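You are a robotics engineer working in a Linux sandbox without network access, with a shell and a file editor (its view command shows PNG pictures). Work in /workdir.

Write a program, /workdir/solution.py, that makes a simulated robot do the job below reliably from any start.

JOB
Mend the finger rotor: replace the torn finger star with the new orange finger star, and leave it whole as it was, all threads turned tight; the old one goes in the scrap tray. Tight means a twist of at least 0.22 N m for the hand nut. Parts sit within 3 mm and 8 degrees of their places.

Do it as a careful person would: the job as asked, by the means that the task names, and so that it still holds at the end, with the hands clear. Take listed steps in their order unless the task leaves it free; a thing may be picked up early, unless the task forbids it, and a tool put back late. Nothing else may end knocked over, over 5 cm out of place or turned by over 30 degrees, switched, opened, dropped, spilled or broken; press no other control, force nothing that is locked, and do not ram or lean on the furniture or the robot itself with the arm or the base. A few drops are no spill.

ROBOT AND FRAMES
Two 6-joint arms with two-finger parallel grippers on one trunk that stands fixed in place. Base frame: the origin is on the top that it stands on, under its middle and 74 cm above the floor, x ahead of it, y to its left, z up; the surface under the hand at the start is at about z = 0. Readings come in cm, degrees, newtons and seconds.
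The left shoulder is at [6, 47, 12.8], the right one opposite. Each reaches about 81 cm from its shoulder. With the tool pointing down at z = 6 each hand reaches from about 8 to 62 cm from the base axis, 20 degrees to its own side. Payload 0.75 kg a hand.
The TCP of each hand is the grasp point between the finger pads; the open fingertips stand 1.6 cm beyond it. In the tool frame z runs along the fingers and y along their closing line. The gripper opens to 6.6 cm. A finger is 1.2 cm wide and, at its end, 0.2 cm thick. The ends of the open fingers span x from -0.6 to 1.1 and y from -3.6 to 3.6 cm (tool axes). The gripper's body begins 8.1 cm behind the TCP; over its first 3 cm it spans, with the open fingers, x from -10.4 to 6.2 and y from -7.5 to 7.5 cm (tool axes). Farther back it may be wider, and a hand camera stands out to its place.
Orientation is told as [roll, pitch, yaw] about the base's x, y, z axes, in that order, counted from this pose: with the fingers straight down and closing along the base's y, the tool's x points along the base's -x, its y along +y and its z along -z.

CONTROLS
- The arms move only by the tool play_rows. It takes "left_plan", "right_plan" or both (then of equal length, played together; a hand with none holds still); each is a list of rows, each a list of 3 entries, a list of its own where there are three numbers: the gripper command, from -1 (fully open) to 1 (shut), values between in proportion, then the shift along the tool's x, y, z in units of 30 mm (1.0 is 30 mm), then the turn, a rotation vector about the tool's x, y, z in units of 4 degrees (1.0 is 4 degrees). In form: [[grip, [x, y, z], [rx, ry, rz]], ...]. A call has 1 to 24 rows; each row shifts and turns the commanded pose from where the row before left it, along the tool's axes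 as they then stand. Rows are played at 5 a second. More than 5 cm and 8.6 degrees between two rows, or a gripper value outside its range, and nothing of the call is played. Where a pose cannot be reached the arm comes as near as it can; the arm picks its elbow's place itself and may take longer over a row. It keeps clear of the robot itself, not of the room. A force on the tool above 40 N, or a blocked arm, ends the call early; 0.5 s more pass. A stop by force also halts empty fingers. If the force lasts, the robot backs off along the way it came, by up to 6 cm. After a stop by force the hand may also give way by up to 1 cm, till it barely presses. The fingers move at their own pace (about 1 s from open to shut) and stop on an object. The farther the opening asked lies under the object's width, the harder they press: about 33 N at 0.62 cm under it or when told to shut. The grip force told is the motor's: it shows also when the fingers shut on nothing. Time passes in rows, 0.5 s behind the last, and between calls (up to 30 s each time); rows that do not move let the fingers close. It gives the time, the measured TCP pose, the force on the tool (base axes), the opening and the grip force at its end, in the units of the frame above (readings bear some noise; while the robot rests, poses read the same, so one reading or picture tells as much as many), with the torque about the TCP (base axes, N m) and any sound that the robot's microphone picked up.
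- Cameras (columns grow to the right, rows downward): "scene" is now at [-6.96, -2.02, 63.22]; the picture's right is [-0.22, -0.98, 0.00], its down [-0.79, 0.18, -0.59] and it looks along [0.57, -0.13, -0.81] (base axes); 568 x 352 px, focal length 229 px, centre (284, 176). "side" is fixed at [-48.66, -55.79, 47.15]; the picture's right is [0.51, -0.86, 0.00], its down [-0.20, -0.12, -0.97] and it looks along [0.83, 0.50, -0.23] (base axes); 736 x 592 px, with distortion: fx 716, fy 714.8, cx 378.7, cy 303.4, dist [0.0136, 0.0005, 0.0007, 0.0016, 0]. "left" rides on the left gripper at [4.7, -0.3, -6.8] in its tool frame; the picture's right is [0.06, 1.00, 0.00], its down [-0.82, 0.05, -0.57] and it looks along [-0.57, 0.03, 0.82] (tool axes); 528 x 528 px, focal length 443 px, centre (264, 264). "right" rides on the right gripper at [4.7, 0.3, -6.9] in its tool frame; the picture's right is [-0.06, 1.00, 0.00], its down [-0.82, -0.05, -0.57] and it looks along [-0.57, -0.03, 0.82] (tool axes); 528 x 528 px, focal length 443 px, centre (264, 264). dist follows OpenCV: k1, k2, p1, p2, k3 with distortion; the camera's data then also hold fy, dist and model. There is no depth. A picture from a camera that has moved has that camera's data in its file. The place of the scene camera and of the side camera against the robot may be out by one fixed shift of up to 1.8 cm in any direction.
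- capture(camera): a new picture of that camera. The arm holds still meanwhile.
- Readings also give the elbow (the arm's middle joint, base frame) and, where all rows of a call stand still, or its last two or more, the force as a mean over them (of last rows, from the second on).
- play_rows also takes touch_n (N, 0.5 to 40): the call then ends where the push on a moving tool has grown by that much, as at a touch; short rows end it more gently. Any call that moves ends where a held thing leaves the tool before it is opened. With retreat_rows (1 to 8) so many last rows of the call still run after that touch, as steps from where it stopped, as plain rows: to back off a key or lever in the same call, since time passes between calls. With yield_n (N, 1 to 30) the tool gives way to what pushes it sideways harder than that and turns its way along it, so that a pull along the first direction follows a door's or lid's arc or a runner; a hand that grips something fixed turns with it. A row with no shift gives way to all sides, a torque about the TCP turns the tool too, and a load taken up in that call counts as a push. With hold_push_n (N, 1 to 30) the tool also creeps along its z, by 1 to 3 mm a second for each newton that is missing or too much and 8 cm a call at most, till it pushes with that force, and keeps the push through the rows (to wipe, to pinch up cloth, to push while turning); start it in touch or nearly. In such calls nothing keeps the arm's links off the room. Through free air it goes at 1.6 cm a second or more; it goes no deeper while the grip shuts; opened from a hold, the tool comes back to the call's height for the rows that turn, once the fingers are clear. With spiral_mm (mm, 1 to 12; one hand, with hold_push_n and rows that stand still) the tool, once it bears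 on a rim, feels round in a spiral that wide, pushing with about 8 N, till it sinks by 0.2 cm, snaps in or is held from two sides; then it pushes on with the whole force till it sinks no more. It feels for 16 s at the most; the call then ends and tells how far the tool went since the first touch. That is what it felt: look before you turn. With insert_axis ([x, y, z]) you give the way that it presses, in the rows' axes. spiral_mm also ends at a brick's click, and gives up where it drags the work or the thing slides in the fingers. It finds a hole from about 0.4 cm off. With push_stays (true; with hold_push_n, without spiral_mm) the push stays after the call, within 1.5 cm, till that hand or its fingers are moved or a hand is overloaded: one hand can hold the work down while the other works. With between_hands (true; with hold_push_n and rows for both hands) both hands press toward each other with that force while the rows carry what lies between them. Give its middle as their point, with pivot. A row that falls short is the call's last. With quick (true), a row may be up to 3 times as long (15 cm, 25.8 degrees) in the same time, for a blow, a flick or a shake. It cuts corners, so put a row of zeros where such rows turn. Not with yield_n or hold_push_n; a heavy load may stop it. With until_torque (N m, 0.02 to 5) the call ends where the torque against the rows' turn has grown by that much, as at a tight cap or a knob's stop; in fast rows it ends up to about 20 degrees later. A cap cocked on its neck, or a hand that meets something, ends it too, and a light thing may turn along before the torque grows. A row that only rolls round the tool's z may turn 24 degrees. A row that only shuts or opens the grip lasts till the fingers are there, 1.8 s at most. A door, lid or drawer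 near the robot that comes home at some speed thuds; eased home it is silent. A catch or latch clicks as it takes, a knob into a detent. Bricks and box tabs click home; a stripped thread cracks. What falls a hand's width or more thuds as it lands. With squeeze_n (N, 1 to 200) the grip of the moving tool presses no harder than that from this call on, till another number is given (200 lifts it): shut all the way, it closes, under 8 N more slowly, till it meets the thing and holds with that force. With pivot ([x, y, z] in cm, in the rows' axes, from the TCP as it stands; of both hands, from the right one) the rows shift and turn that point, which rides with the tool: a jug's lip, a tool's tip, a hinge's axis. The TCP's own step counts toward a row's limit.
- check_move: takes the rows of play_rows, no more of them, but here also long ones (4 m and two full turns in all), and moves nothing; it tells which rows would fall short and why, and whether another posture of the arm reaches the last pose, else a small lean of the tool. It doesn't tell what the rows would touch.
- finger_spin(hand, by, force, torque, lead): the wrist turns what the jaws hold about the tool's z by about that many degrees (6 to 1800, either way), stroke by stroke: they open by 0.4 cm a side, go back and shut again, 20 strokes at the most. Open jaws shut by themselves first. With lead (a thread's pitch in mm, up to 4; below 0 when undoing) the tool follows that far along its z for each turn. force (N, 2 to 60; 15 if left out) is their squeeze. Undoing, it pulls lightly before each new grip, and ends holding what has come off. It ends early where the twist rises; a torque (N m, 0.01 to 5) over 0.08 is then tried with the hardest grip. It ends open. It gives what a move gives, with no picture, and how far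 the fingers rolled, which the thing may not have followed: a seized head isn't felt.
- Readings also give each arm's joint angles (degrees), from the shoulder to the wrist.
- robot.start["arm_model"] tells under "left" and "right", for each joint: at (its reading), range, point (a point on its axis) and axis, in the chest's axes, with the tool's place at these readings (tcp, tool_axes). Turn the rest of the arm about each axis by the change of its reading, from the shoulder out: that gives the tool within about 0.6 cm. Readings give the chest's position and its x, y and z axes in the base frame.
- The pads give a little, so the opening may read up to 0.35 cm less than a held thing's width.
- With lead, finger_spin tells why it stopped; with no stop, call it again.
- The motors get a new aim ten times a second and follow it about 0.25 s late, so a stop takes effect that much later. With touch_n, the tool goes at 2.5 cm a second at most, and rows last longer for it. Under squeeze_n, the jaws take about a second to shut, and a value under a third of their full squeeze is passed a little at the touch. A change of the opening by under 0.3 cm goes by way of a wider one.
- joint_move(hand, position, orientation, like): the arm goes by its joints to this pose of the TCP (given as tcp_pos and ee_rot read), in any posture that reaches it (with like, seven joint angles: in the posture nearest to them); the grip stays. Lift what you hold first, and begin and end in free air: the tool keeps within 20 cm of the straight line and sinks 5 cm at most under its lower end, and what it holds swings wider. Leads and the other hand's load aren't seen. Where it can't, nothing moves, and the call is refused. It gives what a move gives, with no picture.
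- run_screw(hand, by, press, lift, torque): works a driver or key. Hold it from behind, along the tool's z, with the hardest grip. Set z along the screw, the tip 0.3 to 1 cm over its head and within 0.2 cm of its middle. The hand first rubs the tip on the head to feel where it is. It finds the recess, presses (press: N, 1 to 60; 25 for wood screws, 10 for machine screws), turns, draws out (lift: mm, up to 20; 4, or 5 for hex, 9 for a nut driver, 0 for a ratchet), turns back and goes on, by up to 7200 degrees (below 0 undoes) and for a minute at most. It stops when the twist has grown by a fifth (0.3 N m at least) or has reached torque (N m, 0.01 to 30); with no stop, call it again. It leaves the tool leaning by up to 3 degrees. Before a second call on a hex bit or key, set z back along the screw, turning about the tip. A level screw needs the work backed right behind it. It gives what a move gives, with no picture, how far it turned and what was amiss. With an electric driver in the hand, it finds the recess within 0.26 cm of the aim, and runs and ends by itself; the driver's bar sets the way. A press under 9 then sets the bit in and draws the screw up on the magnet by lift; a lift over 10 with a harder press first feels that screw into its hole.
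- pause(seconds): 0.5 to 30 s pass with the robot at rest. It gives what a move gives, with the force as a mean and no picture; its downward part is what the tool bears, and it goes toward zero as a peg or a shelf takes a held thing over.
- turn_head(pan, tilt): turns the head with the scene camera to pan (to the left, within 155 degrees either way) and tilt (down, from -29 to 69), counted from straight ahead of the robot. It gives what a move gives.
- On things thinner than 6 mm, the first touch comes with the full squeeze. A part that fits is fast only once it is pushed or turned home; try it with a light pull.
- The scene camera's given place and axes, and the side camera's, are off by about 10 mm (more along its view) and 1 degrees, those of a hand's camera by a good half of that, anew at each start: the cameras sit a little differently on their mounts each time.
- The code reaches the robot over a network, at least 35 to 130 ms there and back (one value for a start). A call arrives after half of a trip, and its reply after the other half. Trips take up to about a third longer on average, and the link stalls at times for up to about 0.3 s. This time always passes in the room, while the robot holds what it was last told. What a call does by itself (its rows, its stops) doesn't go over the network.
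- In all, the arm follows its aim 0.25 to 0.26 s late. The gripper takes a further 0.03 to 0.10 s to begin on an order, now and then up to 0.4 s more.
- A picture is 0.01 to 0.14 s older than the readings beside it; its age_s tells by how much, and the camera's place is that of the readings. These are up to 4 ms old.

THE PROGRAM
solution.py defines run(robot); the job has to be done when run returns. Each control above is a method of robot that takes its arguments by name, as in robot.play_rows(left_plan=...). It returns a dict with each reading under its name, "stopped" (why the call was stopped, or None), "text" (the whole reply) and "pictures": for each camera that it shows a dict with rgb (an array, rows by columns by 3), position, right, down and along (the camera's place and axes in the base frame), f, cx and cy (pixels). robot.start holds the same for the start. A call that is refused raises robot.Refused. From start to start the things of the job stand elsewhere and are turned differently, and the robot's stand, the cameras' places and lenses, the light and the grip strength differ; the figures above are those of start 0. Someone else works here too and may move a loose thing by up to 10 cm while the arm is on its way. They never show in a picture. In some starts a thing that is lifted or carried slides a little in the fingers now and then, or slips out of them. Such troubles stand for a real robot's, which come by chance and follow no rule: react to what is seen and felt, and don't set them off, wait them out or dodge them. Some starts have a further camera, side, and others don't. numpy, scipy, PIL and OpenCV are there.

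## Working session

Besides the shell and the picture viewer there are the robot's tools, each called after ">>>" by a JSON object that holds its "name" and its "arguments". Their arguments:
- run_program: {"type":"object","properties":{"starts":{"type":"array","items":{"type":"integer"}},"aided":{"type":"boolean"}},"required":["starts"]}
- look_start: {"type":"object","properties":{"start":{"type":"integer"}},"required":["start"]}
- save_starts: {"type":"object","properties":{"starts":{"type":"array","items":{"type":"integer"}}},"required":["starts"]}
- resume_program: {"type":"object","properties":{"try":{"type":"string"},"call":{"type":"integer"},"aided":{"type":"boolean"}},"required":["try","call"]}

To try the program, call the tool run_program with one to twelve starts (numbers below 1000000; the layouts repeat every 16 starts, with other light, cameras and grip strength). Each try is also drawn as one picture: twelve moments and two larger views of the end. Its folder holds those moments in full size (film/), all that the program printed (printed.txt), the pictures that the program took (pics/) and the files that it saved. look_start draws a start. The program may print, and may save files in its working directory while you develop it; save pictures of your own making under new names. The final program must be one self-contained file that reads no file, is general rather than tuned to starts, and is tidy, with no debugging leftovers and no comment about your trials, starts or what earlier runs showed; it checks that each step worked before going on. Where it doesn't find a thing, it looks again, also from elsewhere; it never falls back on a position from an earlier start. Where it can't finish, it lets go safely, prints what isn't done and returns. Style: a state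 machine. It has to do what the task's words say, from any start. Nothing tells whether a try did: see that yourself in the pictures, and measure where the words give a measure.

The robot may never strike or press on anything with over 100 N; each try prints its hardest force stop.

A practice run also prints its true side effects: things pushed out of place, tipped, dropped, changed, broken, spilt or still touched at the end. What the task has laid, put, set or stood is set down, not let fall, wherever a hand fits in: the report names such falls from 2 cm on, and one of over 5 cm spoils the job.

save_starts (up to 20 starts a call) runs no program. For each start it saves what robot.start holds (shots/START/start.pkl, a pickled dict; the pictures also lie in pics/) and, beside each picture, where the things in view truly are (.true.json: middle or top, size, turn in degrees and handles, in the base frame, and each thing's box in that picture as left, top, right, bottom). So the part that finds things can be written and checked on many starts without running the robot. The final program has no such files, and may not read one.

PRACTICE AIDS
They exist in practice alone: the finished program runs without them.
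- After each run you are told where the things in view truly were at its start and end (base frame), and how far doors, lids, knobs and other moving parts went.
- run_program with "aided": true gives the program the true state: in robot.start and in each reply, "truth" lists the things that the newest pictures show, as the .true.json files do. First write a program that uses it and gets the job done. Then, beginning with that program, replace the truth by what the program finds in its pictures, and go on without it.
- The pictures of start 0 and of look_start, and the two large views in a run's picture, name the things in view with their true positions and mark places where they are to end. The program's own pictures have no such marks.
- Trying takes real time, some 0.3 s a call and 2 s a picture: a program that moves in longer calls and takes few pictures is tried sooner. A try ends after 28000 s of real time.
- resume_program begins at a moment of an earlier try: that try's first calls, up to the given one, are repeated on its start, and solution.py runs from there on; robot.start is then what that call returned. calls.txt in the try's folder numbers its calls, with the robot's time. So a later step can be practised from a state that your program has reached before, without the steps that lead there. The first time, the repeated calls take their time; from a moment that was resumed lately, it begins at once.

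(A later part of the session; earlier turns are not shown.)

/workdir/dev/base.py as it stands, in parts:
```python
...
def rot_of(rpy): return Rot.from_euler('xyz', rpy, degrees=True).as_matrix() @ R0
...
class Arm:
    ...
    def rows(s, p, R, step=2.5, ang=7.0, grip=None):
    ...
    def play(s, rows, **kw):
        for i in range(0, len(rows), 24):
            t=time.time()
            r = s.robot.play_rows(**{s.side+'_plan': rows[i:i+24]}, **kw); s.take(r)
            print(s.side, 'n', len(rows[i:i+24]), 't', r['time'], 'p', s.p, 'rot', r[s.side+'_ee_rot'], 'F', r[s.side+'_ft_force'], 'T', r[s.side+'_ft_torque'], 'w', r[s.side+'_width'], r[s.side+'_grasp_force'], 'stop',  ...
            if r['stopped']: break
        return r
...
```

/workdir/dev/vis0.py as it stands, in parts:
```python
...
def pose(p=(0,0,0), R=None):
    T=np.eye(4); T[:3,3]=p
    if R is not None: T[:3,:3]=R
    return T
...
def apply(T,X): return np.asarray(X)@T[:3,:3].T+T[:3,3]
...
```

View /workdir/v/a.png

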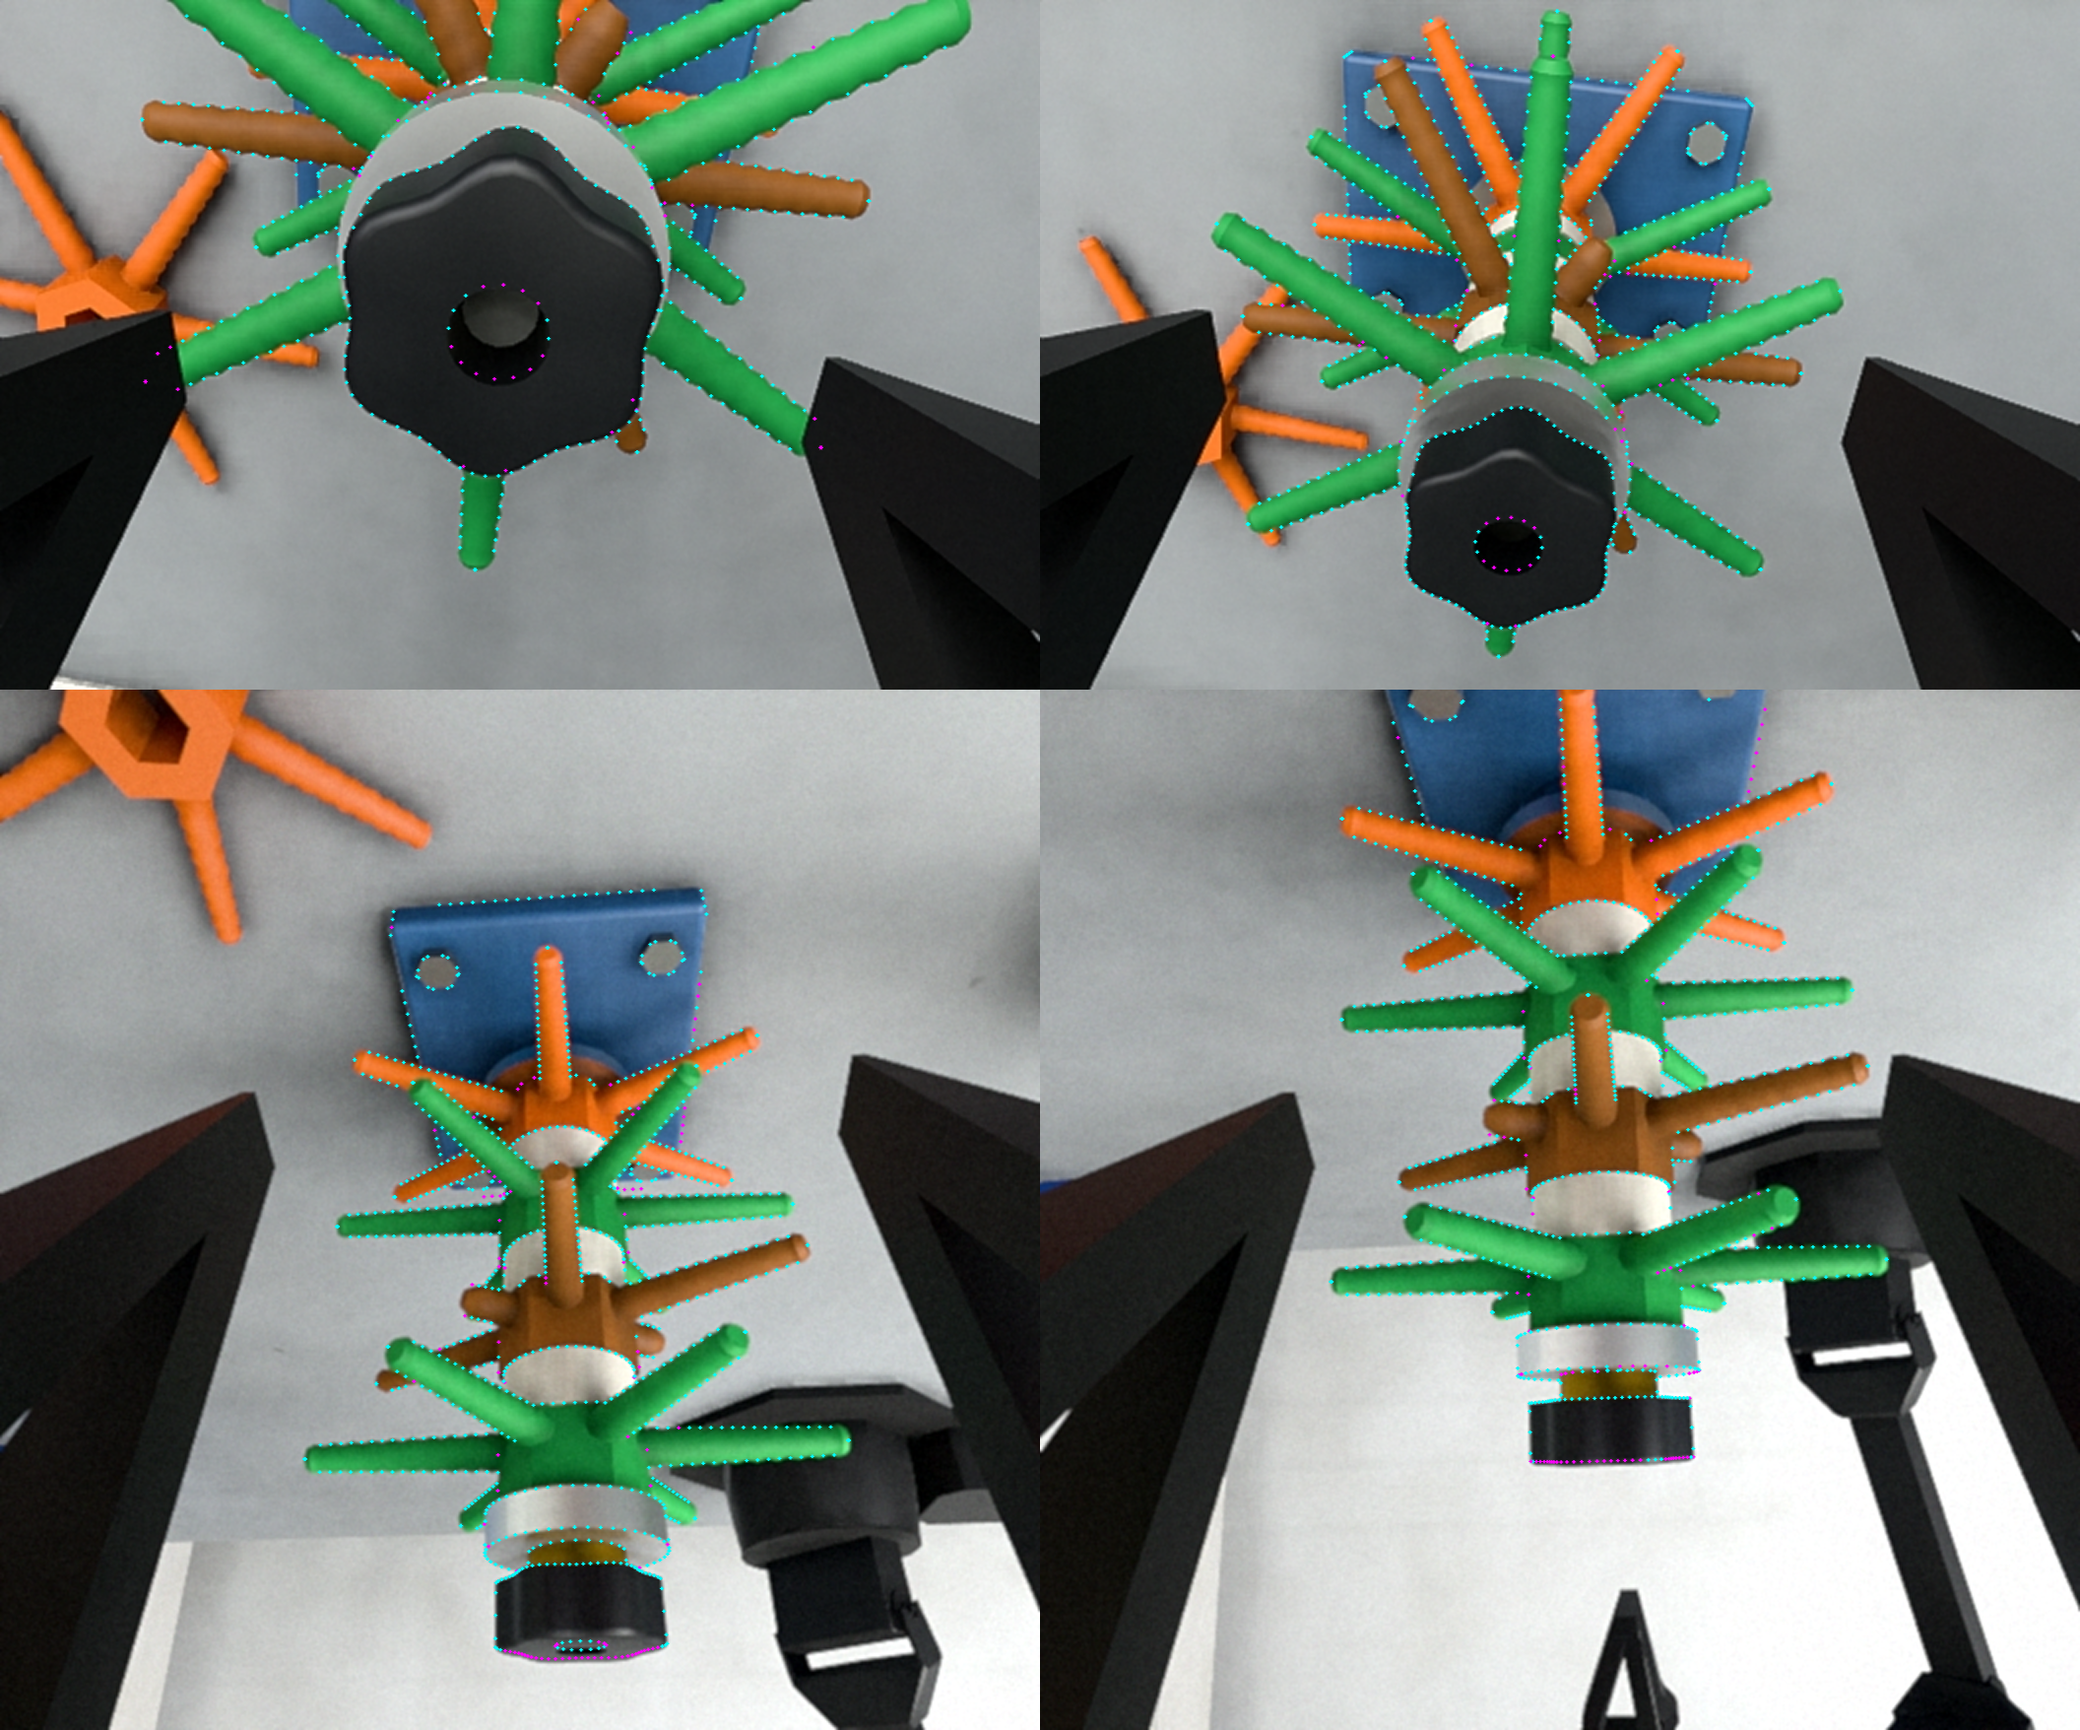

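```bash
cd /workdir; cat > dev/e3.py <<'EOF'
class Log:
    def __init__(s,robot): s.robot=robot; s.log=[('start',{},robot.start)]; s.start=robot.start
    def __getattr__(s,n):
        def f(**kw):
            r=getattr(s.robot,n)(**kw); s.log.append((n,kw,r)); return r
        return f
def run(robot):
    robot=Log(robot)
    R = Arm(robot,'right'); L = Arm(robot,'left')
    y0=[t for t in robot.start['truth'] if t['name']=='hand nut'][0]['centre'][1]
    def Z(a,n): return [[a.grip,[0,0,0],[0,0,0]]]*n
    def cmd(a,p,o):
        # relative to the last command
        if hasattr(a,'cp'): a.p,a.R=a.cp,a.cR
        a.cp,a.cR=np.array(p,float),rot_of(o)
        a.play(a.rows(p,rot_of(o),step=3.5,ang=8)+Z(a,1))
    for g in (-0.4,0,0.5,1,-1):
        robot.play_rows(left_plan=[[g,[0,0,0],[0,0,0]]],right_plan=[[g,[0,0,0],[0,0,0]]])
        robot.capture(camera='left')
    cmd(L,[24,y0+20,26],[0,0,0])
    for p,o in [([23.5,y0+14,24],[0,0,-90]),([23.5,y0+20,10],[-20,0,-90]),([23.5,y0+14,24],[0,0,-90]),([23.5,y0+6,26],[0,0,-90]),([26,y0+4,26],[0,0,-140]),([20,y0+4,26],[0,0,-50]),([17.5,y0,26],[0,0,0]),([19,y0-1,25],[0,0,50]),([23.5,y0,25],[0,0,0])]:
        cmd(L,p,o); robot.capture(camera='left')
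    for d in [(0,0,-.3),(0,0,-.3),(0,0,-.3),(0,0,.3),(0,0,.3),(0,0,.3),(.3,0,0),(.3,0,0),(-.3,0,0),(-.3,0,0),(-.3,0,0),(0,.3,0),(0,.3,0),(0,-.3,0),(0,-.3,0),(0,0,0)]:
        cmd(L,L.cp+d,[0,0,0])
    robot.capture(camera='left')
    for o in [(1,0,0),(2,0,0),(3,0,0),(2,0,0),(1,0,0),(0,0,0),(0,1,0),(0,2,0),(0,1,0),(0,0,0),(0,0,1),(0,0,2),(0,0,3),(0,0,2),(0,0,1),(0,0,0)]:
        cmd(L,L.cp,o)
    robot.capture(camera='left')
    cmd(L,[24,y0+25,26],[0,0,0])
    for p,o in [([23.5,y0-14,26],[0,0,90]),([15,y0-12,26],[0,0,50]),([30,y0-16,22],[0,0,120]),([23.5,y0-18,12],[20,0,90])]:
        cmd(R,p,o); robot.capture(camera='right')
    pickle.dump(robot.log,open('log.pkl','wb'))
EOF
cat dev/base.py dev/e3.py > solution.py
```

```text
(no output)
```

>>> {"name": "run_program", "arguments": {"starts": [1,3,12,7], "aided": true}}

```text
start 1: the program ran to its end; ended at 76 s after 72 calls; force stops 0; side effects: none; picture: runs/004_start1/film.png
truly, at the start (base frame, cm): orange finger star middle [23.5, 5.0, 4.2], turned -90.0 degrees; spacer middle [23.5, 5.0, 6.2], turned -90.0 degrees; green finger star middle [23.5, 5.0, 8.2], turned -90.0 degrees; spacer middle [23.5, 5.0, 10.2], turned -90.0 degrees; orange finger star middle [22.6, -9.3, 1.2], turned 58.0 degrees; spacer middle [23.5, 5.0, 14.2], turned -90.0 degrees; green finger star middle [23.5, 5.0, 16.2], turned -90.0 degrees; pressure ring middle [23.5, 5.0, 17.9], turned -90.0 degrees; hand nut middle [23.5, 5.0, 19.5], turned -90.0 degrees; torn finger star middle [23.5, 5.0, 12.2], turned -90.0 degrees; rotor scrap top [29.0, -35.0, 0.4], turned -90.0 degrees; scrap tray middle [29.0, -35.0, 1.8], turned -90.0 degrees; leaflet middle [55.2, -23.3, 13.3], turned -78.0 degrees
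truly, at the end (base frame, cm): orange finger star middle [23.5, 5.0, 4.2], turned -90.0 degrees; spacer middle [23.5, 5.0, 6.2], turned -90.0 degrees; green finger star middle [23.5, 5.0, 8.2], turned -90.0 degrees; spacer middle [23.5, 5.0, 10.2], turned -90.0 degrees; orange finger star middle [22.6, -9.3, 1.2], turned 58.0 degrees; spacer middle [23.5, 5.0, 14.2], turned -90.0 degrees; green finger star middle [23.5, 5.0, 16.2], turned -90.0 degrees; pressure ring middle [23.5, 5.0, 17.9], turned -90.0 degrees; hand nut middle [23.5, 5.0, 19.5], turned -90.0 degrees; torn finger star middle [23.5, 5.0, 12.2], turned -90.0 degrees; rotor scrap top [29.0, -35.0, 0.4], turned -90.0 degrees; scrap tray middle [29.0, -35.0, 1.8], turned -90.0 degrees; leaflet middle [55.2, -23.3, 13.3], turned -78.0 degrees
.5, 0.1] F [-5.6, 13.6, -8.3] T [-0.26, -0.04, -0.06] w 6.59 0.1 stop None [] real 0.7
left n 2 t 50.8 p [23.21  4.84 24.49] rot [2.9, -0.4, 0.0] F [1.9, -6.4, 5.1] T [0.23, 0.02, 0.05] w 6.59 0.1 stop None [] real 1.0
left n 2 t 51.9 p [23.17  4.72 24.02] rot [2.7, -0.2, -0.1] F [2.5, -9.1, 6.6] T [0.25, 0.04, 0.01] w 6.59 0.0 stop None [] real 1.6
left n 2 t 52.9 p [23.26  4.55 23.38] rot [2.4, 0.1, 0.0] F [5.1, -14.5, 5.4] T [0.26, -0.01, 0.02] w 6.59 0.0 stop None [] real 1.0
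left n 2 t 53.9 p [23.21  4.55 23.36] rot [2.1, 0.9, 0.0] F [3.0, -7.4, 1.0] T [-0.2, -0.14, 0.07] w 6.59 0.1 stop None [] real 0.8
left n 2 t 54.9 p [23.12  4.72 23.53] rot [2.2, 1.9, 0.0] F [-2.0, 3.8, -4.7] T [-0.17, -0.15, 0.06] w 6.59 0.1 stop None [] real 1.0
left n 2 t 55.9 p [23.33  4.64 23.4 ] rot [2.0, 1.3, 0.1] F [5.9, -13.4, 6.4] T [0.2, 0.08, 0.0] w 6.59 0.1 stop None [] real 0.7
left n 2 t 56.9 p [23.41  4.68 23.37] rot [2.4, 0.5, 0.0] F [5.2, -14.9, 6.2] T [0.18, 0.13, -0.03] w 6.59 0.1 stop None [] real 1.6
left n 2 t 58.0 p [23.36  4.69 23.23] rot [2.5, 0.3, 1.0] F [6.3, -15.6, 5.8] T [0.21, 0.12, -0.07] w 6.59 0.0 stop None [] real 0.8
left n 2 t 59.0 p [23.39  4.64 23.22] rot [2.3, 0.2, 1.9] F [3.8, -10.6, 3.5] T [0.15, 0.05, -0.02] w 6.59 0.0 stop None [] real 0.7
left n 2 t 60.0 p [23.42  4.66 23.24] rot [2.3, 0.1, 2.8] F [3.7, -6.7, 0.6] T [-0.13, 0.01, -0.03] w 6.59 0.1 stop None [] real 0.7
left n 2 t 61.0 p [23.36  4.7  23.28] rot [2.4, 0.2, 2.5] F [1.5, -1.2, -3.1] T [-0.14, -0.1, 0.03] w 6.59 0.0 stop None [] real 0.7
left n 2 t 62.0 p [23.32  4.67 23.3 ] rot [2.4, 0.3, 1.2] F [2.0, -1.9, -2.1] T [-0.04, 0.04, 0.04] w 6.59 0.1 stop None [] real 1.3
left n 2 t 63.0 p [23.36  4.69 23.33] rot [2.4, 0.1, 0.5] F [3.5, -6.4, 1.0] T [0.08, 0.06, -0.02] w 6.59 0.1 stop None [] real 0.8
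left n 9 t 65.5 p [24.18 29.83 25.47] rot [0.8, -0.2, -0.1] F [5.4, -7.1, 3.5] T [-0.13, -0.2, 0.04] w 6.59 0.0 stop None [] real 1.7
right n 13 t 68.9 p [23.71 -9.08 26.22] rot [-0.2, -0.1, 89.7] F [1.6, 2.5, 2.7] T [-0.03, -0.01, -0.07] w 6.59 0.0 stop None [] real 2.2
right n 6 t 70.9 p [15.31 -6.64 25.17] rot [-0.8, 0.8, 50.2] F [3.3, 13.3, 4.2] T [-0.23, -0.03, -0.01] w 6.59 0.1 stop None [] real 1.8
right n 10 t 73.6 p [ 29.82 -11.26  22.31] rot [0.0, 0.0, 120.1] F [-6.6, -8.5, -4.0] T [-0.13, 0.13, -0.02] w 6.59 0.1 stop None [] real 2.1
right n 6 t 75.5 p [ 23.54 -12.85  12.69] rot [19.4, -0.5, 90.3] F [2.0, 1.5, 3.8] T [-0.17, 0.06, 0.11] w 6.59 0.1 stop None [] real 1.4

start 3: the program ran to its end; ended at 75 s after 72 calls; force stops 0; side effects: none; picture: runs/004_start3/film.png
truly, at the start (base frame, cm): orange finger star middle [23.5, 0.0, 4.2], turned -90.0 degrees; spacer middle [23.5, 0.0, 6.2], turned -90.0 degrees; green finger star middle [23.5, 0.0, 8.2], turned -90.0 degrees; spacer middle [23.5, 0.0, 10.2], turned -90.0 degrees; orange finger star middle [35.0, -6.8, 1.2], turned 69.0 degrees; spacer middle [23.5, 0.0, 14.2], turned -90.0 degrees; green finger star middle [23.5, 0.0, 16.2], turned -90.0 degrees; pressure ring middle [23.5, 0.0, 17.9], turned -90.0 degrees; hand nut middle [23.5, 0.0, 19.5], turned -90.0 degrees; torn finger star middle [23.5, 0.0, 12.2], turned -90.0 degrees; rotor scrap top [29.0, -40.0, 0.4], turned -90.0 degrees; scrap tray middle [29.0, -40.0, 1.8], turned -90.0 degrees; leaflet middle [63.1, -33.2, 13.3], turned -89.0 degrees
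truly, at the end (base frame, cm): orange finger star middle [23.5, 0.0, 4.2], turned -90.0 degrees; spacer middle [23.5, 0.0, 6.2], turned -90.0 degrees; green finger star middle [23.5, 0.0, 8.2], turned -90.0 degrees; spacer middle [23.5, 0.0, 10.2], turned -90.0 degrees; orange finger star middle [35.0, -6.8, 1.2], turned 69.0 degrees; spacer middle [23.5, 0.0, 14.2], turned -90.0 degrees; green finger star middle [23.5, 0.0, 16.2], turned -90.0 degrees; pressure ring middle [23.5, 0.0, 17.9], turned -90.0 degrees; hand nut middle [23.5, 0.0, 19.5], turned -90.0 degrees; torn finger star middle [23.5, 0.0, 12.2], turned -90.0 degrees; rotor scrap top [29.0, -40.0, 0.4], turned -90.0 degrees; scrap tray middle [29.0, -40.0, 1.8], turned -90.0 degrees; leaflet middle [63.1, -33.2, 13.3], turned -89.0 degrees
[-4.9, 14.1, -6.6] T [-0.26, -0.06, -0.05] w 6.59 0.1 stop None [] real 0.7
left n 2 t 50.4 p [23.35 -0.32 23.41] rot [4.3, 0.0, 0.1] F [5.4, -14.1, 6.0] T [0.26, 0.06, 0.0] w 6.59 0.0 stop None [] real 0.8
left n 2 t 51.4 p [23.28 -0.5  22.74] rot [4.0, 0.3, -0.1] F [4.1, -10.4, 1.5] T [0.08, -0.04, -0.01] w 6.59 0.0 stop None [] real 0.8
left n 2 t 52.4 p [23.25 -0.47 22.78] rot [3.0, 0.3, -0.1] F [7.3, -20.2, 7.8] T [0.25, 0.06, 0.04] w 6.59 0.1 stop None [] real 1.5
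left n 2 t 53.4 p [23.25 -0.43 22.86] rot [2.6, 1.3, -0.1] F [-0.8, 0.7, -5.0] T [-0.26, -0.15, 0.02] w 6.59 0.1 stop None [] real 0.9
left n 2 t 54.4 p [23.22 -0.24 23.77] rot [1.9, 1.8, -0.1] F [-4.1, 8.4, -7.1] T [-0.23, -0.18, 0.08] w 6.59 0.1 stop None [] real 0.7
left n 2 t 55.3 p [23.43 -0.33 23.24] rot [2.3, 1.0, 0.1] F [6.4, -16.5, 7.0] T [0.23, 0.16, -0.01] w 6.59 0.1 stop None [] real 0.8
left n 2 t 56.3 p [23.36 -0.38 22.81] rot [2.8, 0.7, 0.1] F [7.8, -20.3, 7.7] T [0.22, 0.14, -0.06] w 6.59 0.0 stop None [] real 0.7
left n 2 t 57.3 p [23.35 -0.44 22.78] rot [2.7, 0.2, 0.9] F [7.4, -20.7, 7.9] T [0.24, 0.14, -0.05] w 6.59 0.0 stop None [] real 0.7
left n 2 t 58.3 p [23.35 -0.43 22.81] rot [2.7, 0.2, 1.8] F [5.5, -14.7, 3.6] T [-0.05, 0.03, -0.03] w 6.59 0.1 stop None [] real 1.2
left n 2 t 59.3 p [23.37 -0.4  22.82] rot [2.6, 0.1, 2.6] F [3.3, -10.1, 1.3] T [-0.04, 0.03, -0.06] w 6.59 0.1 stop None [] real 0.9
left n 2 t 60.3 p [23.34 -0.33 22.95] rot [2.8, 0.2, 2.3] F [-0.5, 2.9, -6.0] T [-0.25, -0.17, 0.05] w 6.59 0.0 stop None [] real 0.8
left n 2 t 61.3 p [23.31 -0.36 22.84] rot [2.5, 0.3, 1.2] F [6.2, -20.3, 8.2] T [0.29, 0.03, 0.07] w 6.59 0.1 stop None [] real 0.9
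left n 2 t 62.3 p [23.34 -0.36 22.92] rot [2.4, 0.2, 0.3] F [-1.0, 1.9, -5.8] T [-0.24, -0.03, 0.0] w 6.59 0.0 stop None [] real 0.7
left n 9 t 64.8 p [24.08 24.77 25.33] rot [1.4, 0.3, 0.1] F [4.8, -6.7, 3.9] T [0.05, 0.06, 0.04] w 6.59 0.1 stop None [] real 1.7
right n 13 t 68.0 p [ 23.53 -14.2   26.57] rot [-0.6, -0.1, 89.4] F [-0.1, -1.8, 2.2] T [-0.21, 0.15, -0.02] w 6.59 0.0 stop None [] real 2.7
right n 6 t 69.9 p [ 15.16 -11.55  25.37] rot [-1.1, 0.9, 50.2] F [2.5, 7.0, 1.5] T [0.15, 0.04, 0.02] w 6.59 0.0 stop None [] real 1.4
right n 10 t 72.6 p [ 29.76 -16.12  22.17] rot [0.2, 0.5, 119.8] F [-5.8, -6.3, -3.2] T [-0.21, 0.21, -0.06] w 6.59 0.1 stop None [] real 1.7
right n 6 t 74.6 p [ 23.65 -17.77  12.41] rot [19.1, -0.1, 90.5] F [1.1, 1.3, 3.7] T [-0.24, 0.14, 0.14] w 6.59 0.0 stop None [] real 1.5

start 12: the program ran to its end; ended at 75 s after 72 calls; force stops 0; side effects: none; picture: runs/004_start12/film.png
truly, at the start (base frame, cm): orange finger star middle [23.5, 5.0, 4.2], turned -90.0 degrees; spacer middle [23.5, 5.0, 6.2], turned -90.0 degrees; green finger star middle [23.5, 5.0, 8.2], turned -90.0 degrees; spacer middle [23.5, 5.0, 10.2], turned -90.0 degrees; orange finger star middle [35.6, -7.5, 1.2], turned -180.0 degrees; spacer middle [23.5, 5.0, 14.2], turned -90.0 degrees; green finger star middle [23.5, 5.0, 16.2], turned -90.0 degrees; pressure ring middle [23.5, 5.0, 17.9], turned -90.0 degrees; hand nut middle [23.5, 5.0, 19.5], turned -90.0 degrees; torn finger star middle [23.5, 5.0, 12.2], turned -90.0 degrees; rotor scrap top [29.0, -35.0, 0.4], turned -90.0 degrees; leaflet middle [55.1, -22.3, 13.3], turned -91.0 degrees; scrap tray middle [29.0, -35.0, 1.8], turned -90.0 degrees
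truly, at the end (base frame, cm): orange finger star middle [23.5, 5.0, 4.2], turned -90.0 degrees; spacer middle [23.5, 5.0, 6.2], turned -90.0 degrees; green finger star middle [23.5, 5.0, 8.2], turned -90.0 degrees; spacer middle [23.5, 5.0, 10.2], turned -90.0 degrees; orange finger star middle [35.6, -7.5, 1.2], turned -180.0 degrees; spacer middle [23.5, 5.0, 14.2], turned -90.0 degrees; green finger star middle [23.5, 5.0, 16.2], turned -90.0 degrees; pressure ring middle [23.5, 5.0, 17.9], turned -90.0 degrees; hand nut middle [23.5, 5.0, 19.5], turned -90.0 degrees; torn finger star middle [23.5, 5.0, 12.2], turned -90.0 degrees; rotor scrap top [29.0, -35.0, 0.4], turned -90.0 degrees; scrap tray middle [29.0, -35.0, 1.8], turned -90.0 degrees; leaflet middle [55.1, -22.3, 13.3], turned -91.0 degrees
] F [-4.0, 11.5, -6.4] T [-0.27, -0.04, 0.01] w 6.59 0.1 stop None [] real 0.7
left n 2 t 50.7 p [23.19  4.8  24.24] rot [3.3, -0.3, -0.1] F [1.8, -7.5, 6.0] T [0.19, 0.02, 0.03] w 6.59 0.1 stop None [] real 1.0
left n 2 t 51.7 p [23.19  4.63 23.47] rot [3.1, -0.1, -0.2] F [4.0, -12.1, 5.1] T [0.22, 0.03, 0.05] w 6.59 0.1 stop None [] real 1.6
left n 2 t 52.7 p [23.27  4.57 23.2 ] rot [2.8, 0.3, -0.2] F [4.2, -13.4, 5.2] T [0.21, 0.02, 0.04] w 6.59 0.2 stop None [] real 0.7
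left n 2 t 53.7 p [23.28  4.58 23.23] rot [2.4, 1.1, -0.1] F [1.7, -6.9, -0.3] T [-0.16, -0.14, 0.04] w 6.59 0.1 stop None [] real 0.7
left n 2 t 54.8 p [23.21  4.72 23.3 ] rot [2.3, 2.1, 0.0] F [-1.2, 1.9, -4.9] T [-0.16, -0.15, 0.02] w 6.59 0.0 stop None [] real 0.8
left n 2 t 55.8 p [23.38  4.67 23.33] rot [2.2, 1.4, 0.0] F [6.2, -13.6, 4.9] T [0.22, 0.2, -0.02] w 6.59 0.1 stop None [] real 0.7
left n 2 t 56.9 p [23.38  4.68 23.25] rot [2.4, 0.6, 0.0] F [6.3, -13.5, 5.2] T [0.22, 0.15, -0.01] w 6.59 0.1 stop None [] real 1.7
left n 2 t 57.9 p [23.37  4.69 23.27] rot [2.5, 0.3, 1.0] F [4.7, -9.8, 2.4] T [-0.03, 0.08, -0.05] w 6.59 0.0 stop None [] real 0.8
left n 2 t 58.9 p [23.36  4.7  23.23] rot [2.3, 0.2, 1.9] F [5.6, -14.6, 5.2] T [0.19, 0.13, -0.01] w 6.59 0.0 stop None [] real 0.7
left n 2 t 59.9 p [23.33  4.66 23.22] rot [2.3, 0.3, 2.7] F [2.2, -5.2, -1.1] T [-0.14, -0.11, -0.04] w 6.59 0.0 stop None [] real 1.0
left n 2 t 60.9 p [23.34  4.71 23.26] rot [2.4, 0.1, 2.2] F [-0.5, -0.1, -4.3] T [-0.11, -0.09, 0.07] w 6.59 0.1 stop None [] real 1.0
left n 2 t 61.9 p [23.26  4.68 23.29] rot [2.3, 0.3, 1.2] F [1.8, -6.1, -0.7] T [0.01, -0.09, 0.05] w 6.59 0.1 stop None [] real 1.5
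left n 2 t 62.9 p [23.3   4.71 23.31] rot [2.3, 0.2, 0.2] F [3.4, -9.9, 3.7] T [0.21, 0.0, 0.02] w 6.59 0.1 stop None [] real 0.8
left n 9 t 65.4 p [24.05 29.81 25.76] rot [0.8, 0.0, 0.0] F [5.1, -5.3, 2.4] T [-0.12, -0.21, -0.01] w 6.59 0.0 stop None [] real 1.7
right n 13 t 68.6 p [23.57 -9.21 26.55] rot [-0.5, -0.6, 89.7] F [-0.1, -0.3, 4.5] T [-0.22, 0.05, -0.01] w 6.56 0.1 stop None [] real 2.4
right n 6 t 70.5 p [15.03 -6.74 25.16] rot [-1.0, 0.8, 50.2] F [3.4, 10.8, 5.5] T [-0.12, 0.03, 0.0] w 6.56 0.0 stop None [] real 1.4
right n 10 t 73.3 p [ 29.86 -11.22  22.35] rot [0.2, 0.2, 120.1] F [-7.0, -8.7, -4.6] T [-0.09, -0.02, -0.04] w 6.56 0.0 stop None [] real 1.9
right n 6 t 75.2 p [ 23.51 -12.88  12.46] rot [19.5, -0.4, 90.5] F [1.5, 2.3, 3.6] T [-0.22, 0.08, 0.12] w 6.56 0.0 stop None [] real 1.3

start 7: the program ran to its end; ended at 70 s after 72 calls; force stops 0; side effects: none; picture: runs/004_start7/film.png
truly, at the start (base frame, cm): orange finger star middle [23.5, 5.0, 4.2], turned -90.0 degrees; spacer middle [23.5, 5.0, 6.2], turned -90.0 degrees; green finger star middle [23.5, 5.0, 8.2], turned -90.0 degrees; spacer middle [23.5, 5.0, 10.2], turned -90.0 degrees; orange finger star middle [30.8, -8.8, 1.2], turned -40.0 degrees; spacer middle [23.5, 5.0, 14.2], turned -90.0 degrees; green finger star middle [23.5, 5.0, 16.2], turned -90.0 degrees; pressure ring middle [23.5, 5.0, 17.9], turned -90.0 degrees; hand nut middle [23.5, 5.0, 19.5], turned -90.0 degrees; torn finger star middle [23.5, 5.0, 12.2], turned -90.0 degrees; rotor scrap top [29.0, -35.0, 0.4], turned -90.0 degrees; leaflet middle [54.6, -28.9, 13.3], turned -90.0 degrees; scrap tray middle [29.0, -35.0, 1.8], turned -90.0 degrees
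truly, at the end (base frame, cm): orange finger star middle [23.5, 5.0, 4.2], turned -90.0 degrees; spacer middle [23.5, 5.0, 6.2], turned -90.0 degrees; green finger star middle [23.5, 5.0, 8.2], turned -90.0 degrees; spacer middle [23.5, 5.0, 10.2], turned -90.0 degrees; orange finger star middle [30.8, -8.8, 1.2], turned -40.0 degrees; spacer middle [23.5, 5.0, 14.2], turned -90.0 degrees; green finger star middle [23.5, 5.0, 16.2], turned -90.0 degrees; pressure ring middle [23.5, 5.0, 17.9], turned -90.0 degrees; hand nut middle [23.5, 5.0, 19.5], turned -90.0 degrees; torn finger star middle [23.5, 5.0, 12.2], turned -90.0 degrees; rotor scrap top [29.0, -35.0, 0.4], turned -90.0 degrees; scrap tray middle [29.0, -35.0, 1.8], turned -90.0 degrees; leaflet middle [54.6, -28.9, 13.3], turned -90.0 degrees
rot [3.8, -0.2, -0.2] F [-3.5, 9.5, -4.3] T [-0.03, 0.06, -0.02] w 6.6 0.0 stop None [] real 1.1
left n 2 t 47.1 p [23.18  4.94 24.39] rot [3.3, -0.3, -0.2] F [2.5, -7.5, 5.6] T [0.23, 0.04, -0.02] w 6.6 0.1 stop None [] real 0.8
left n 2 t 48.1 p [23.2   4.71 23.94] rot [2.8, -0.1, -0.3] F [4.2, -11.4, 6.0] T [0.25, 0.06, 0.03] w 6.6 0.0 stop None [] real 0.9
left n 2 t 49.0 p [23.17  4.54 23.25] rot [2.5, 0.1, -0.2] F [5.6, -16.1, 7.0] T [0.31, 0.05, -0.01] w 6.6 0.1 stop None [] real 0.7
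left n 2 t 50.0 p [23.2   4.56 23.25] rot [2.1, 1.1, -0.1] F [3.8, -10.3, 1.9] T [-0.13, -0.12, 0.05] w 6.6 0.1 stop None [] real 0.9
left n 2 t 50.9 p [23.17  4.76 23.29] rot [2.3, 2.0, 0.0] F [-2.5, 4.3, -6.5] T [-0.23, -0.15, 0.05] w 6.6 0.0 stop None [] real 0.9
left n 2 t 51.9 p [23.28  4.76 23.36] rot [2.3, 1.6, 0.1] F [4.3, -10.1, 3.2] T [0.23, 0.14, 0.01] w 6.6 0.1 stop None [] real 1.4
left n 2 t 52.8 p [23.33  4.69 23.26] rot [2.2, 0.5, 0.0] F [6.4, -15.0, 6.1] T [0.26, 0.15, -0.03] w 6.6 0.0 stop None [] real 0.7
left n 2 t 53.8 p [23.38  4.77 23.23] rot [2.2, 0.2, 1.0] F [3.5, -6.9, 1.2] T [-0.06, -0.03, -0.04] w 6.6 0.0 stop None [] real 0.7
left n 2 t 54.7 p [23.37  4.77 23.26] rot [2.2, 0.1, 1.9] F [2.3, -5.4, -0.2] T [-0.16, -0.1, -0.01] w 6.6 0.1 stop None [] real 0.6
left n 2 t 55.7 p [23.38  4.77 23.27] rot [2.1, 0.1, 2.7] F [-0.1, -0.7, -3.3] T [-0.24, -0.15, -0.03] w 6.6 0.2 stop None [] real 0.9
left n 2 t 56.6 p [23.38  4.77 23.31] rot [2.1, 0.1, 2.4] F [-0.2, -1.9, -3.0] T [-0.24, -0.13, 0.02] w 6.6 0.0 stop None [] real 0.6
left n 2 t 57.5 p [23.37  4.89 23.37] rot [2.3, 0.1, 1.2] F [1.1, -0.2, -3.0] T [0.01, -0.06, 0.05] w 6.6 0.1 stop None [] real 1.2
left n 2 t 58.5 p [23.36  4.89 23.4 ] rot [2.3, 0.1, 0.3] F [4.5, -9.2, 2.6] T [0.21, 0.05, 0.0] w 6.6 0.1 stop None [] real 0.9
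left n 9 t 60.9 p [24.03 29.53 25.62] rot [0.8, -0.1, 0.0] F [4.6, -6.0, 3.9] T [-0.16, -0.24, 0.04] w 6.6 0.1 stop None [] real 2.1
right n 13 t 64.0 p [23.51 -9.21 26.8 ] rot [-0.6, -0.4, 89.8] F [1.2, 2.1, 5.0] T [-0.16, 0.04, -0.01] w 6.6 0.0 stop None [] real 2.2
right n 6 t 65.8 p [15.35 -6.72 25.11] rot [-1.0, 1.0, 50.3] F [3.4, 11.2, 3.1] T [0.15, 0.01, 0.04] w 6.6 0.0 stop None [] real 1.3
right n 10 t 68.4 p [ 29.76 -11.14  22.2 ] rot [0.1, 0.4, 119.8] F [-6.6, -9.3, -4.8] T [-0.14, 0.18, 0.0] w 6.6 0.0 stop None [] real 1.8
right n 6 t 70.2 p [ 23.63 -13.    12.37] rot [19.3, -0.2, 90.6] F [3.3, 4.7, 2.9] T [-0.21, 0.08, 0.09] w 6.6 0.0 stop None [] real 1.1
```

```bash
cd /workdir; ls -lt runs | head
```

```text
total 24
drwxr-xr-x 4 agent agent 4096 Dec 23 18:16 004_start1
drwxr-xr-x 4 agent agent 4096 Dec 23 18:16 004_start12
drwxr-xr-x 4 agent agent 4096 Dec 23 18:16 004_start3
drwxr-xr-x 4 agent agent 4096 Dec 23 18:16 004_start7
drwxr-xr-x 4 agent agent 4096 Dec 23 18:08 003_start0
drwxr-xr-x 4 agent agent 4096 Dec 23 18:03 002_start0
```

```bash
cd /workdir; cat > dev/kin.py <<'EOF'
import numpy as np
from scipy.spatial.transform import Rotation as Rot
from vis0 import pose,inv,apply
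R0 = np.diag([-1.0, 1.0, -1.0])
def rot_of(rpy): return Rot.from_euler('xyz', rpy, degrees=True).as_matrix() @ R0
def read_pose(r,side): return pose(r[side+'_tcp_pos'],rot_of(r[side+'_ee_rot']))
def err6(A,B): return np.r_[A[:3,3]-B[:3,3],Rot.from_matrix(A[:3,:3]@B[:3,:3].T).as_rotvec()]
class Chain:
    def __init__(s,start,side):
        m=start['arm_model'][side]; s.k=k=[i for i,(a,b) in enumerate(m['range']) if b>a]
        base=np.array([0,0,12.8])
        s.q0=np.radians(m['at'])[k]; s.lim=np.radians(m['range'])[k]
        s.pt=np.array(m['point'])[k]+base; s.ax=np.array(m['axis'])[k]; s.ax/=np.linalg.norm(s.ax,axis=1)[:,None]
        s.T0=pose(np.array(m['tcp'])+base,Rot.from_matrix(np.array(m['tool_axes']).T).as_matrix()); s.side=side
    def q(s,r): return np.radians(r[s.side+'_joint angles'])[s.k]
    def fk(s,q,full=False):
        T=np.eye(4); P=[];A=[]
        Rs=Rot.from_rotvec(s.ax*(q-s.q0)[:,None]).as_matrix()
        for p,a,R in zip(s.pt,s.ax,Rs):
            P.append(apply(T,p));A.append(T[:3,:3]@a); T=T@pose(p-R@p,R)
        T=T@s.T0; A=np.array(A); P=np.array(P)
        J=np.c_[np.cross(A,T[:3,3]-P),A].T
        return (T,J,P,A) if full else (T,J)
    def ik(s,T,q):
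        for i in range(30):
            F,J=s.fk(q); e=err6(T,F)
            if np.abs(e).max()<1e-5: break
            d=np.linalg.solve(J,e); q=q+d*min(1,0.3/np.abs(d).max())
        return q
EOF
cat > dev/t2.py <<'EOF'
import sys,pickle; sys.path.insert(0,'dev')
from kin import *
np.set_printoptions(precision=2,suppress=True,linewidth=200,sign=' ')
log=pickle.load(open(sys.argv[1]+'/log.pkl','rb')); st=log[0][2]; ch=Chain(st,'left')
C=read_pose(st,'left'); qp=ch.q(st); qcp=qp
for n,kw,r in log[1:]:
    if n=='play_rows' and 'left_plan' in kw:
        for g,d,w in kw['left_plan']: C=C@pose(np.array(d)*3,Rot.from_rotvec(np.radians(w)*4).as_matrix())
        M=read_pose(r,'left'); q=ch.ik(M,ch.q(r)); qc=ch.ik(C,q)
        print('%5.1f'%r['time'],'dqc',np.degrees(qc-qcp),'e',np.degrees(q-qc),'ikerr %.2f'%np.degrees(np.abs(q-ch.q(r)).max()),'dp',M[:3,3]-C[:3,3]); qcp=qc
EOF
python3 dev/t2.py runs/004_start1
```

```text
  1.2 dqc [ 0.04  0.07 -0.04 -0.01  0.01  0.06] e [-0.05 -0.04  0.03 -0.    0.   -0.05] ikerr 0.09 dp [-0.02  0.02  0.  ]
  2.4 dqc [ 0.  0.  0.  0.  0.  0.] e [-0.05 -0.04  0.03 -0.    0.   -0.05] ikerr 0.09 dp [-0.02  0.02  0.  ]
  3.5 dqc [-0.  0.  0. -0. -0. -0.] e [-0.05 -0.03  0.   -0.    0.02 -0.05] ikerr 0.07 dp [-0.02  0.02  0.01]
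  4.6 dqc [ 0. -0.  0. -0.  0.  0.] e [-0.05 -0.03  0.   -0.    0.02 -0.05] ikerr 0.07 dp [-0.02  0.02  0.01]
  6.4 dqc [-0. -0.  0. -0. -0. -0.] e [-0.07 -0.02 -0.02 -0.    0.04 -0.07] ikerr 0.05 dp [-0.02  0.03  0.02]
  9.0 dqc [ 50.55   3.16  15.9    0.14 -19.48  50.49] e [ 0.28 -0.3  -0.1  -0.44  0.3   0.14] ikerr 0.07 dp [-0.08  0.12  0.2 ]
 12.2 dqc [  7.31   8.44  -4.84  -0.06  -3.59 -82.7 ] e [ 0.21 -0.14  0.6  -0.53  0.04  0.69] ikerr 0.08 dp [-0.07  0.24 -0.23]
 14.2 dqc [-15.87   6.12  23.04  13.57 -13.72 -20.57] e [ 0.45 -0.37 -0.2  -0.83  0.02  0.68] ikerr 0.09 dp [ 0.08  0.    0.2 ]
 16.1 dqc [ 15.87  -6.12 -23.04 -13.57  13.72  20.57] e [ 0.2   1.12  1.19 -0.27 -0.35  0.21] ikerr 0.09 dp [-0.06  0.06 -1.26]
 17.6 dqc [  6.08  14.1  -21.11   0.     7.01   6.08] e [ 0.45 -0.26  0.96 -0.67 -0.23  0.36] ikerr 0.03 dp [-0.18  0.18 -0.31]
 19.9 dqc [ -1.82   6.39  -8.97  -0.03   2.55 -51.82] e [ 0.58 -0.44  1.26 -0.67 -0.57  0.56] ikerr 0.03 dp [-0.28  0.1  -0.32]
 23.3 dqc [ 7.51 -5.41  7.64  0.06 -2.2  97.52] e [ 0.28  2.17 -0.16 -0.78  0.28 -0.05] ikerr 0.04 dp [ 0.21 -0.37 -1.46]
 25.6 dqc [ 4.91  6.79 -9.66  0.03  2.84 54.92] e [ 0.34  0.28  0.39 -0.83  0.04 -0.01] ikerr 0.09 dp [ 0.01  0.05 -0.41]
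 28.0 dqc [-1.5   2.81 -2.28 -0.01 -0.57 48.5 ] e [ 0.37  0.36  0.32 -0.66  0.34 -0.25] ikerr 0.07 dp [-0.1   0.1  -0.44]
 30.3 dqc [ -5.81   1.47  -2.25   0.01   0.83 -55.81] e [ 0.66  0.23  0.37 -0.81  0.05  0.8 ] ikerr 0.06 dp [-0.25 -0.04 -0.37]
 31.4 dqc [-0.   -0.15  0.82 -0.   -0.67 -0.  ] e [ 0.62  0.45 -0.53 -0.8   0.4   0.76] ikerr 0.04 dp [-0.17 -0.16 -0.09]
 32.4 dqc [-0.   -0.14  0.81 -0.   -0.66 -0.  ] e [ 0.61  0.6  -0.58 -0.77  0.53  0.77] ikerr 0.10 dp [-0.17 -0.16 -0.18]
 33.5 dqc [-0.   -0.13  0.79 -0.   -0.65 -0.  ] e [ 0.59  0.73 -0.5  -0.81  0.42  0.76] ikerr 0.10 dp [-0.13 -0.19 -0.32]
 34.5 dqc [-0.    0.13 -0.79  0.    0.65  0.  ] e [ 0.57  0.57  0.33 -0.85 -0.16  0.73] ikerr 0.11 dp [-0.12 -0.14 -0.62]
 35.5 dqc [ 0.    0.14 -0.81  0.    0.66  0.  ] e [ 0.53  0.5   0.59 -0.84 -0.14  0.18] ikerr 0.04 dp [-0.12 -0.05 -0.7 ]
 36.5 dqc [ 0.    0.15 -0.82  0.    0.67  0.  ] e [ 0.49  0.27  0.76 -0.77 -0.26  0.14] ikerr 0.14 dp [-0.13 -0.01 -0.6 ]
 37.5 dqc [-0.35  0.3  -0.46 -0.    0.16 -0.35] e [ 0.6  -0.02  0.95 -0.79 -0.39  0.15] ikerr 0.11 dp [-0.23  0.01 -0.47]
 38.5 dqc [-0.35  0.3  -0.47 -0.    0.17 -0.35] e [ 0.6   0.1   0.62 -0.79 -0.17  0.24] ikerr 0.07 dp [-0.22 -0.02 -0.39]
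 39.5 dqc [ 0.35 -0.3   0.47  0.   -0.17  0.35] e [ 0.26  0.43  0.08 -0.79  0.03 -0.1 ] ikerr 0.10 dp [ 0.08 -0.03 -0.38]
 40.6 dqc [ 0.35 -0.3   0.46  0.   -0.16  0.35] e [ 0.17  0.7  -0.05 -0.77  0.11 -0.28] ikerr 0.08 dp [ 0.16 -0.06 -0.53]
 41.6 dqc [ 0.35 -0.29  0.45  0.   -0.16  0.35] e [ 0.22  0.94  0.14 -0.79  0.   -0.23] ikerr 0.13 dp [ 0.15 -0.11 -0.82]
 42.6 dqc [-0.14 -0.69  1.07 -0.   -0.37 -0.14] e [ 0.39  1.71  0.11 -0.78  0.02 -0.06] ikerr 0.05 dp [ 0.08 -0.3  -1.41]
 43.6 dqc [-0.15 -0.68  1.04 -0.   -0.36 -0.15] e [ 0.54  2.17  0.07 -0.74  0.06  0.11] ikerr 0.11 dp [-0.01 -0.43 -1.74]
 44.6 dqc [ 0.15  0.68 -1.04  0.    0.36  0.15] e [ 0.38  1.48  1.08 -0.74 -0.27 -0.05] ikerr 0.08 dp [ 0.   -0.12 -1.72]
 45.6 dqc [ 0.14  0.69 -1.07  0.    0.37  0.14] e [ 0.24  0.82  0.58 -0.77 -0.08 -0.21] ikerr 0.09 dp [ 0.09 -0.02 -0.94]
 46.7 dqc [ 0.  0. -0.  0.  0.  0.] e [ 0.22  0.75  0.62 -0.73 -0.15 -0.22] ikerr 0.06 dp [ 0.09 -0.02 -0.91]
 47.8 dqc [ 0.17  0.82 -1.27 -0.39  1.37  0.08] e [ 0.17 -0.04  0.82 -0.41 -0.29  0.19] ikerr 0.09 dp [-0.03  0.1  -0.38]
 48.8 dqc [ 0.16  0.83 -1.29 -0.39  1.38  0.07] e [ 0.24  0.1   0.5  -0.68 -0.01  0.2 ] ikerr 0.11 dp [ 0.    0.1  -0.33]
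 49.8 dqc [ 0.16  0.85 -1.31 -0.39  1.39  0.05] e [ 0.17 -0.2   1.16 -0.62 -0.77  0.16] ikerr 0.07 dp [ 0.05  0.07 -0.42]
 50.8 dqc [-0.16 -0.85  1.31  0.39 -1.39 -0.05] e [ 0.37  0.73 -0.13 -0.71  0.09  0.22] ikerr 0.09 dp [ 0.01 -0.16 -0.51]
 51.9 dqc [-0.16 -0.83  1.29  0.39 -1.38 -0.07] e [ 0.52  1.46 -0.35 -0.83  0.39  0.25] ikerr 0.19 dp [-0.03 -0.28 -0.98]
 52.9 dqc [-0.17 -0.82  1.27  0.39 -1.37 -0.08] e [ 0.49  2.32 -0.44 -0.82  0.38  0.33] ikerr 0.09 dp [ 0.06 -0.45 -1.62]
 53.9 dqc [-0.41  0.34 -0.51  0.94  0.56 -0.21] e [ 0.59  1.95  0.16 -0.9  -0.22  0.38] ikerr 0.09 dp [ 0.01 -0.45 -1.64]
 54.9 dqc [-0.4   0.34 -0.51  0.94  0.56 -0.19] e [ 0.64  1.61  0.36 -0.95  0.01  0.38] ikerr 0.06 dp [-0.08 -0.28 -1.47]
 55.9 dqc [ 0.4  -0.34  0.51 -0.94 -0.56  0.19] e [ 0.23  1.92  0.13 -0.49 -0.1   0.2 ] ikerr 0.08 dp [ 0.13 -0.36 -1.6 ]
 56.9 dqc [ 0.41 -0.34  0.51 -0.94 -0.56  0.21] e [ 0.1   2.29 -0.37 -0.45  0.49  0.01] ikerr 0.04 dp [ 0.21 -0.32 -1.63]
 58.0 dqc [ 0. -0.  0.  0. -0.  1.] e [ 0.23  2.18  0.08 -0.63  0.18  0.11] ikerr 0.11 dp [ 0.16 -0.31 -1.77]
 59.0 dqc [ 0. -0.  0.  0. -0.  1.] e [ 0.21  2.14  0.16 -0.62 -0.07 -0.  ] ikerr 0.10 dp [ 0.19 -0.36 -1.78]
 60.0 dqc [ 0. -0.  0.  0. -0.  1.] e [ 0.2   2.1   0.17 -0.68 -0.07 -0.13] ikerr 0.11 dp [ 0.22 -0.34 -1.76]
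 61.0 dqc [-0.  0. -0. -0.  0. -1.] e [ 0.23  2.08  0.14 -0.63  0.11  0.61] ikerr 0.07 dp [ 0.16 -0.3  -1.72]
 62.0 dqc [-0.  0. -0. -0.  0. -1.] e [ 0.27  2.14  0.   -0.58  0.21  0.35] ikerr 0.07 dp [ 0.12 -0.33 -1.7 ]
 63.0 dqc [-0.  0. -0. -0.  0. -1.] e [ 0.3   2.07  0.05 -0.8   0.15  0.65] ikerr 0.04 dp [ 0.16 -0.31 -1.67]
 65.5 dqc [-24.38 -41.14  47.12  -0.01  -5.96 -24.38] e [ 0.57  0.64  0.49 -0.72 -0.72  0.41] ikerr 0.07 dp [ 0.18 -0.17 -0.53]
```

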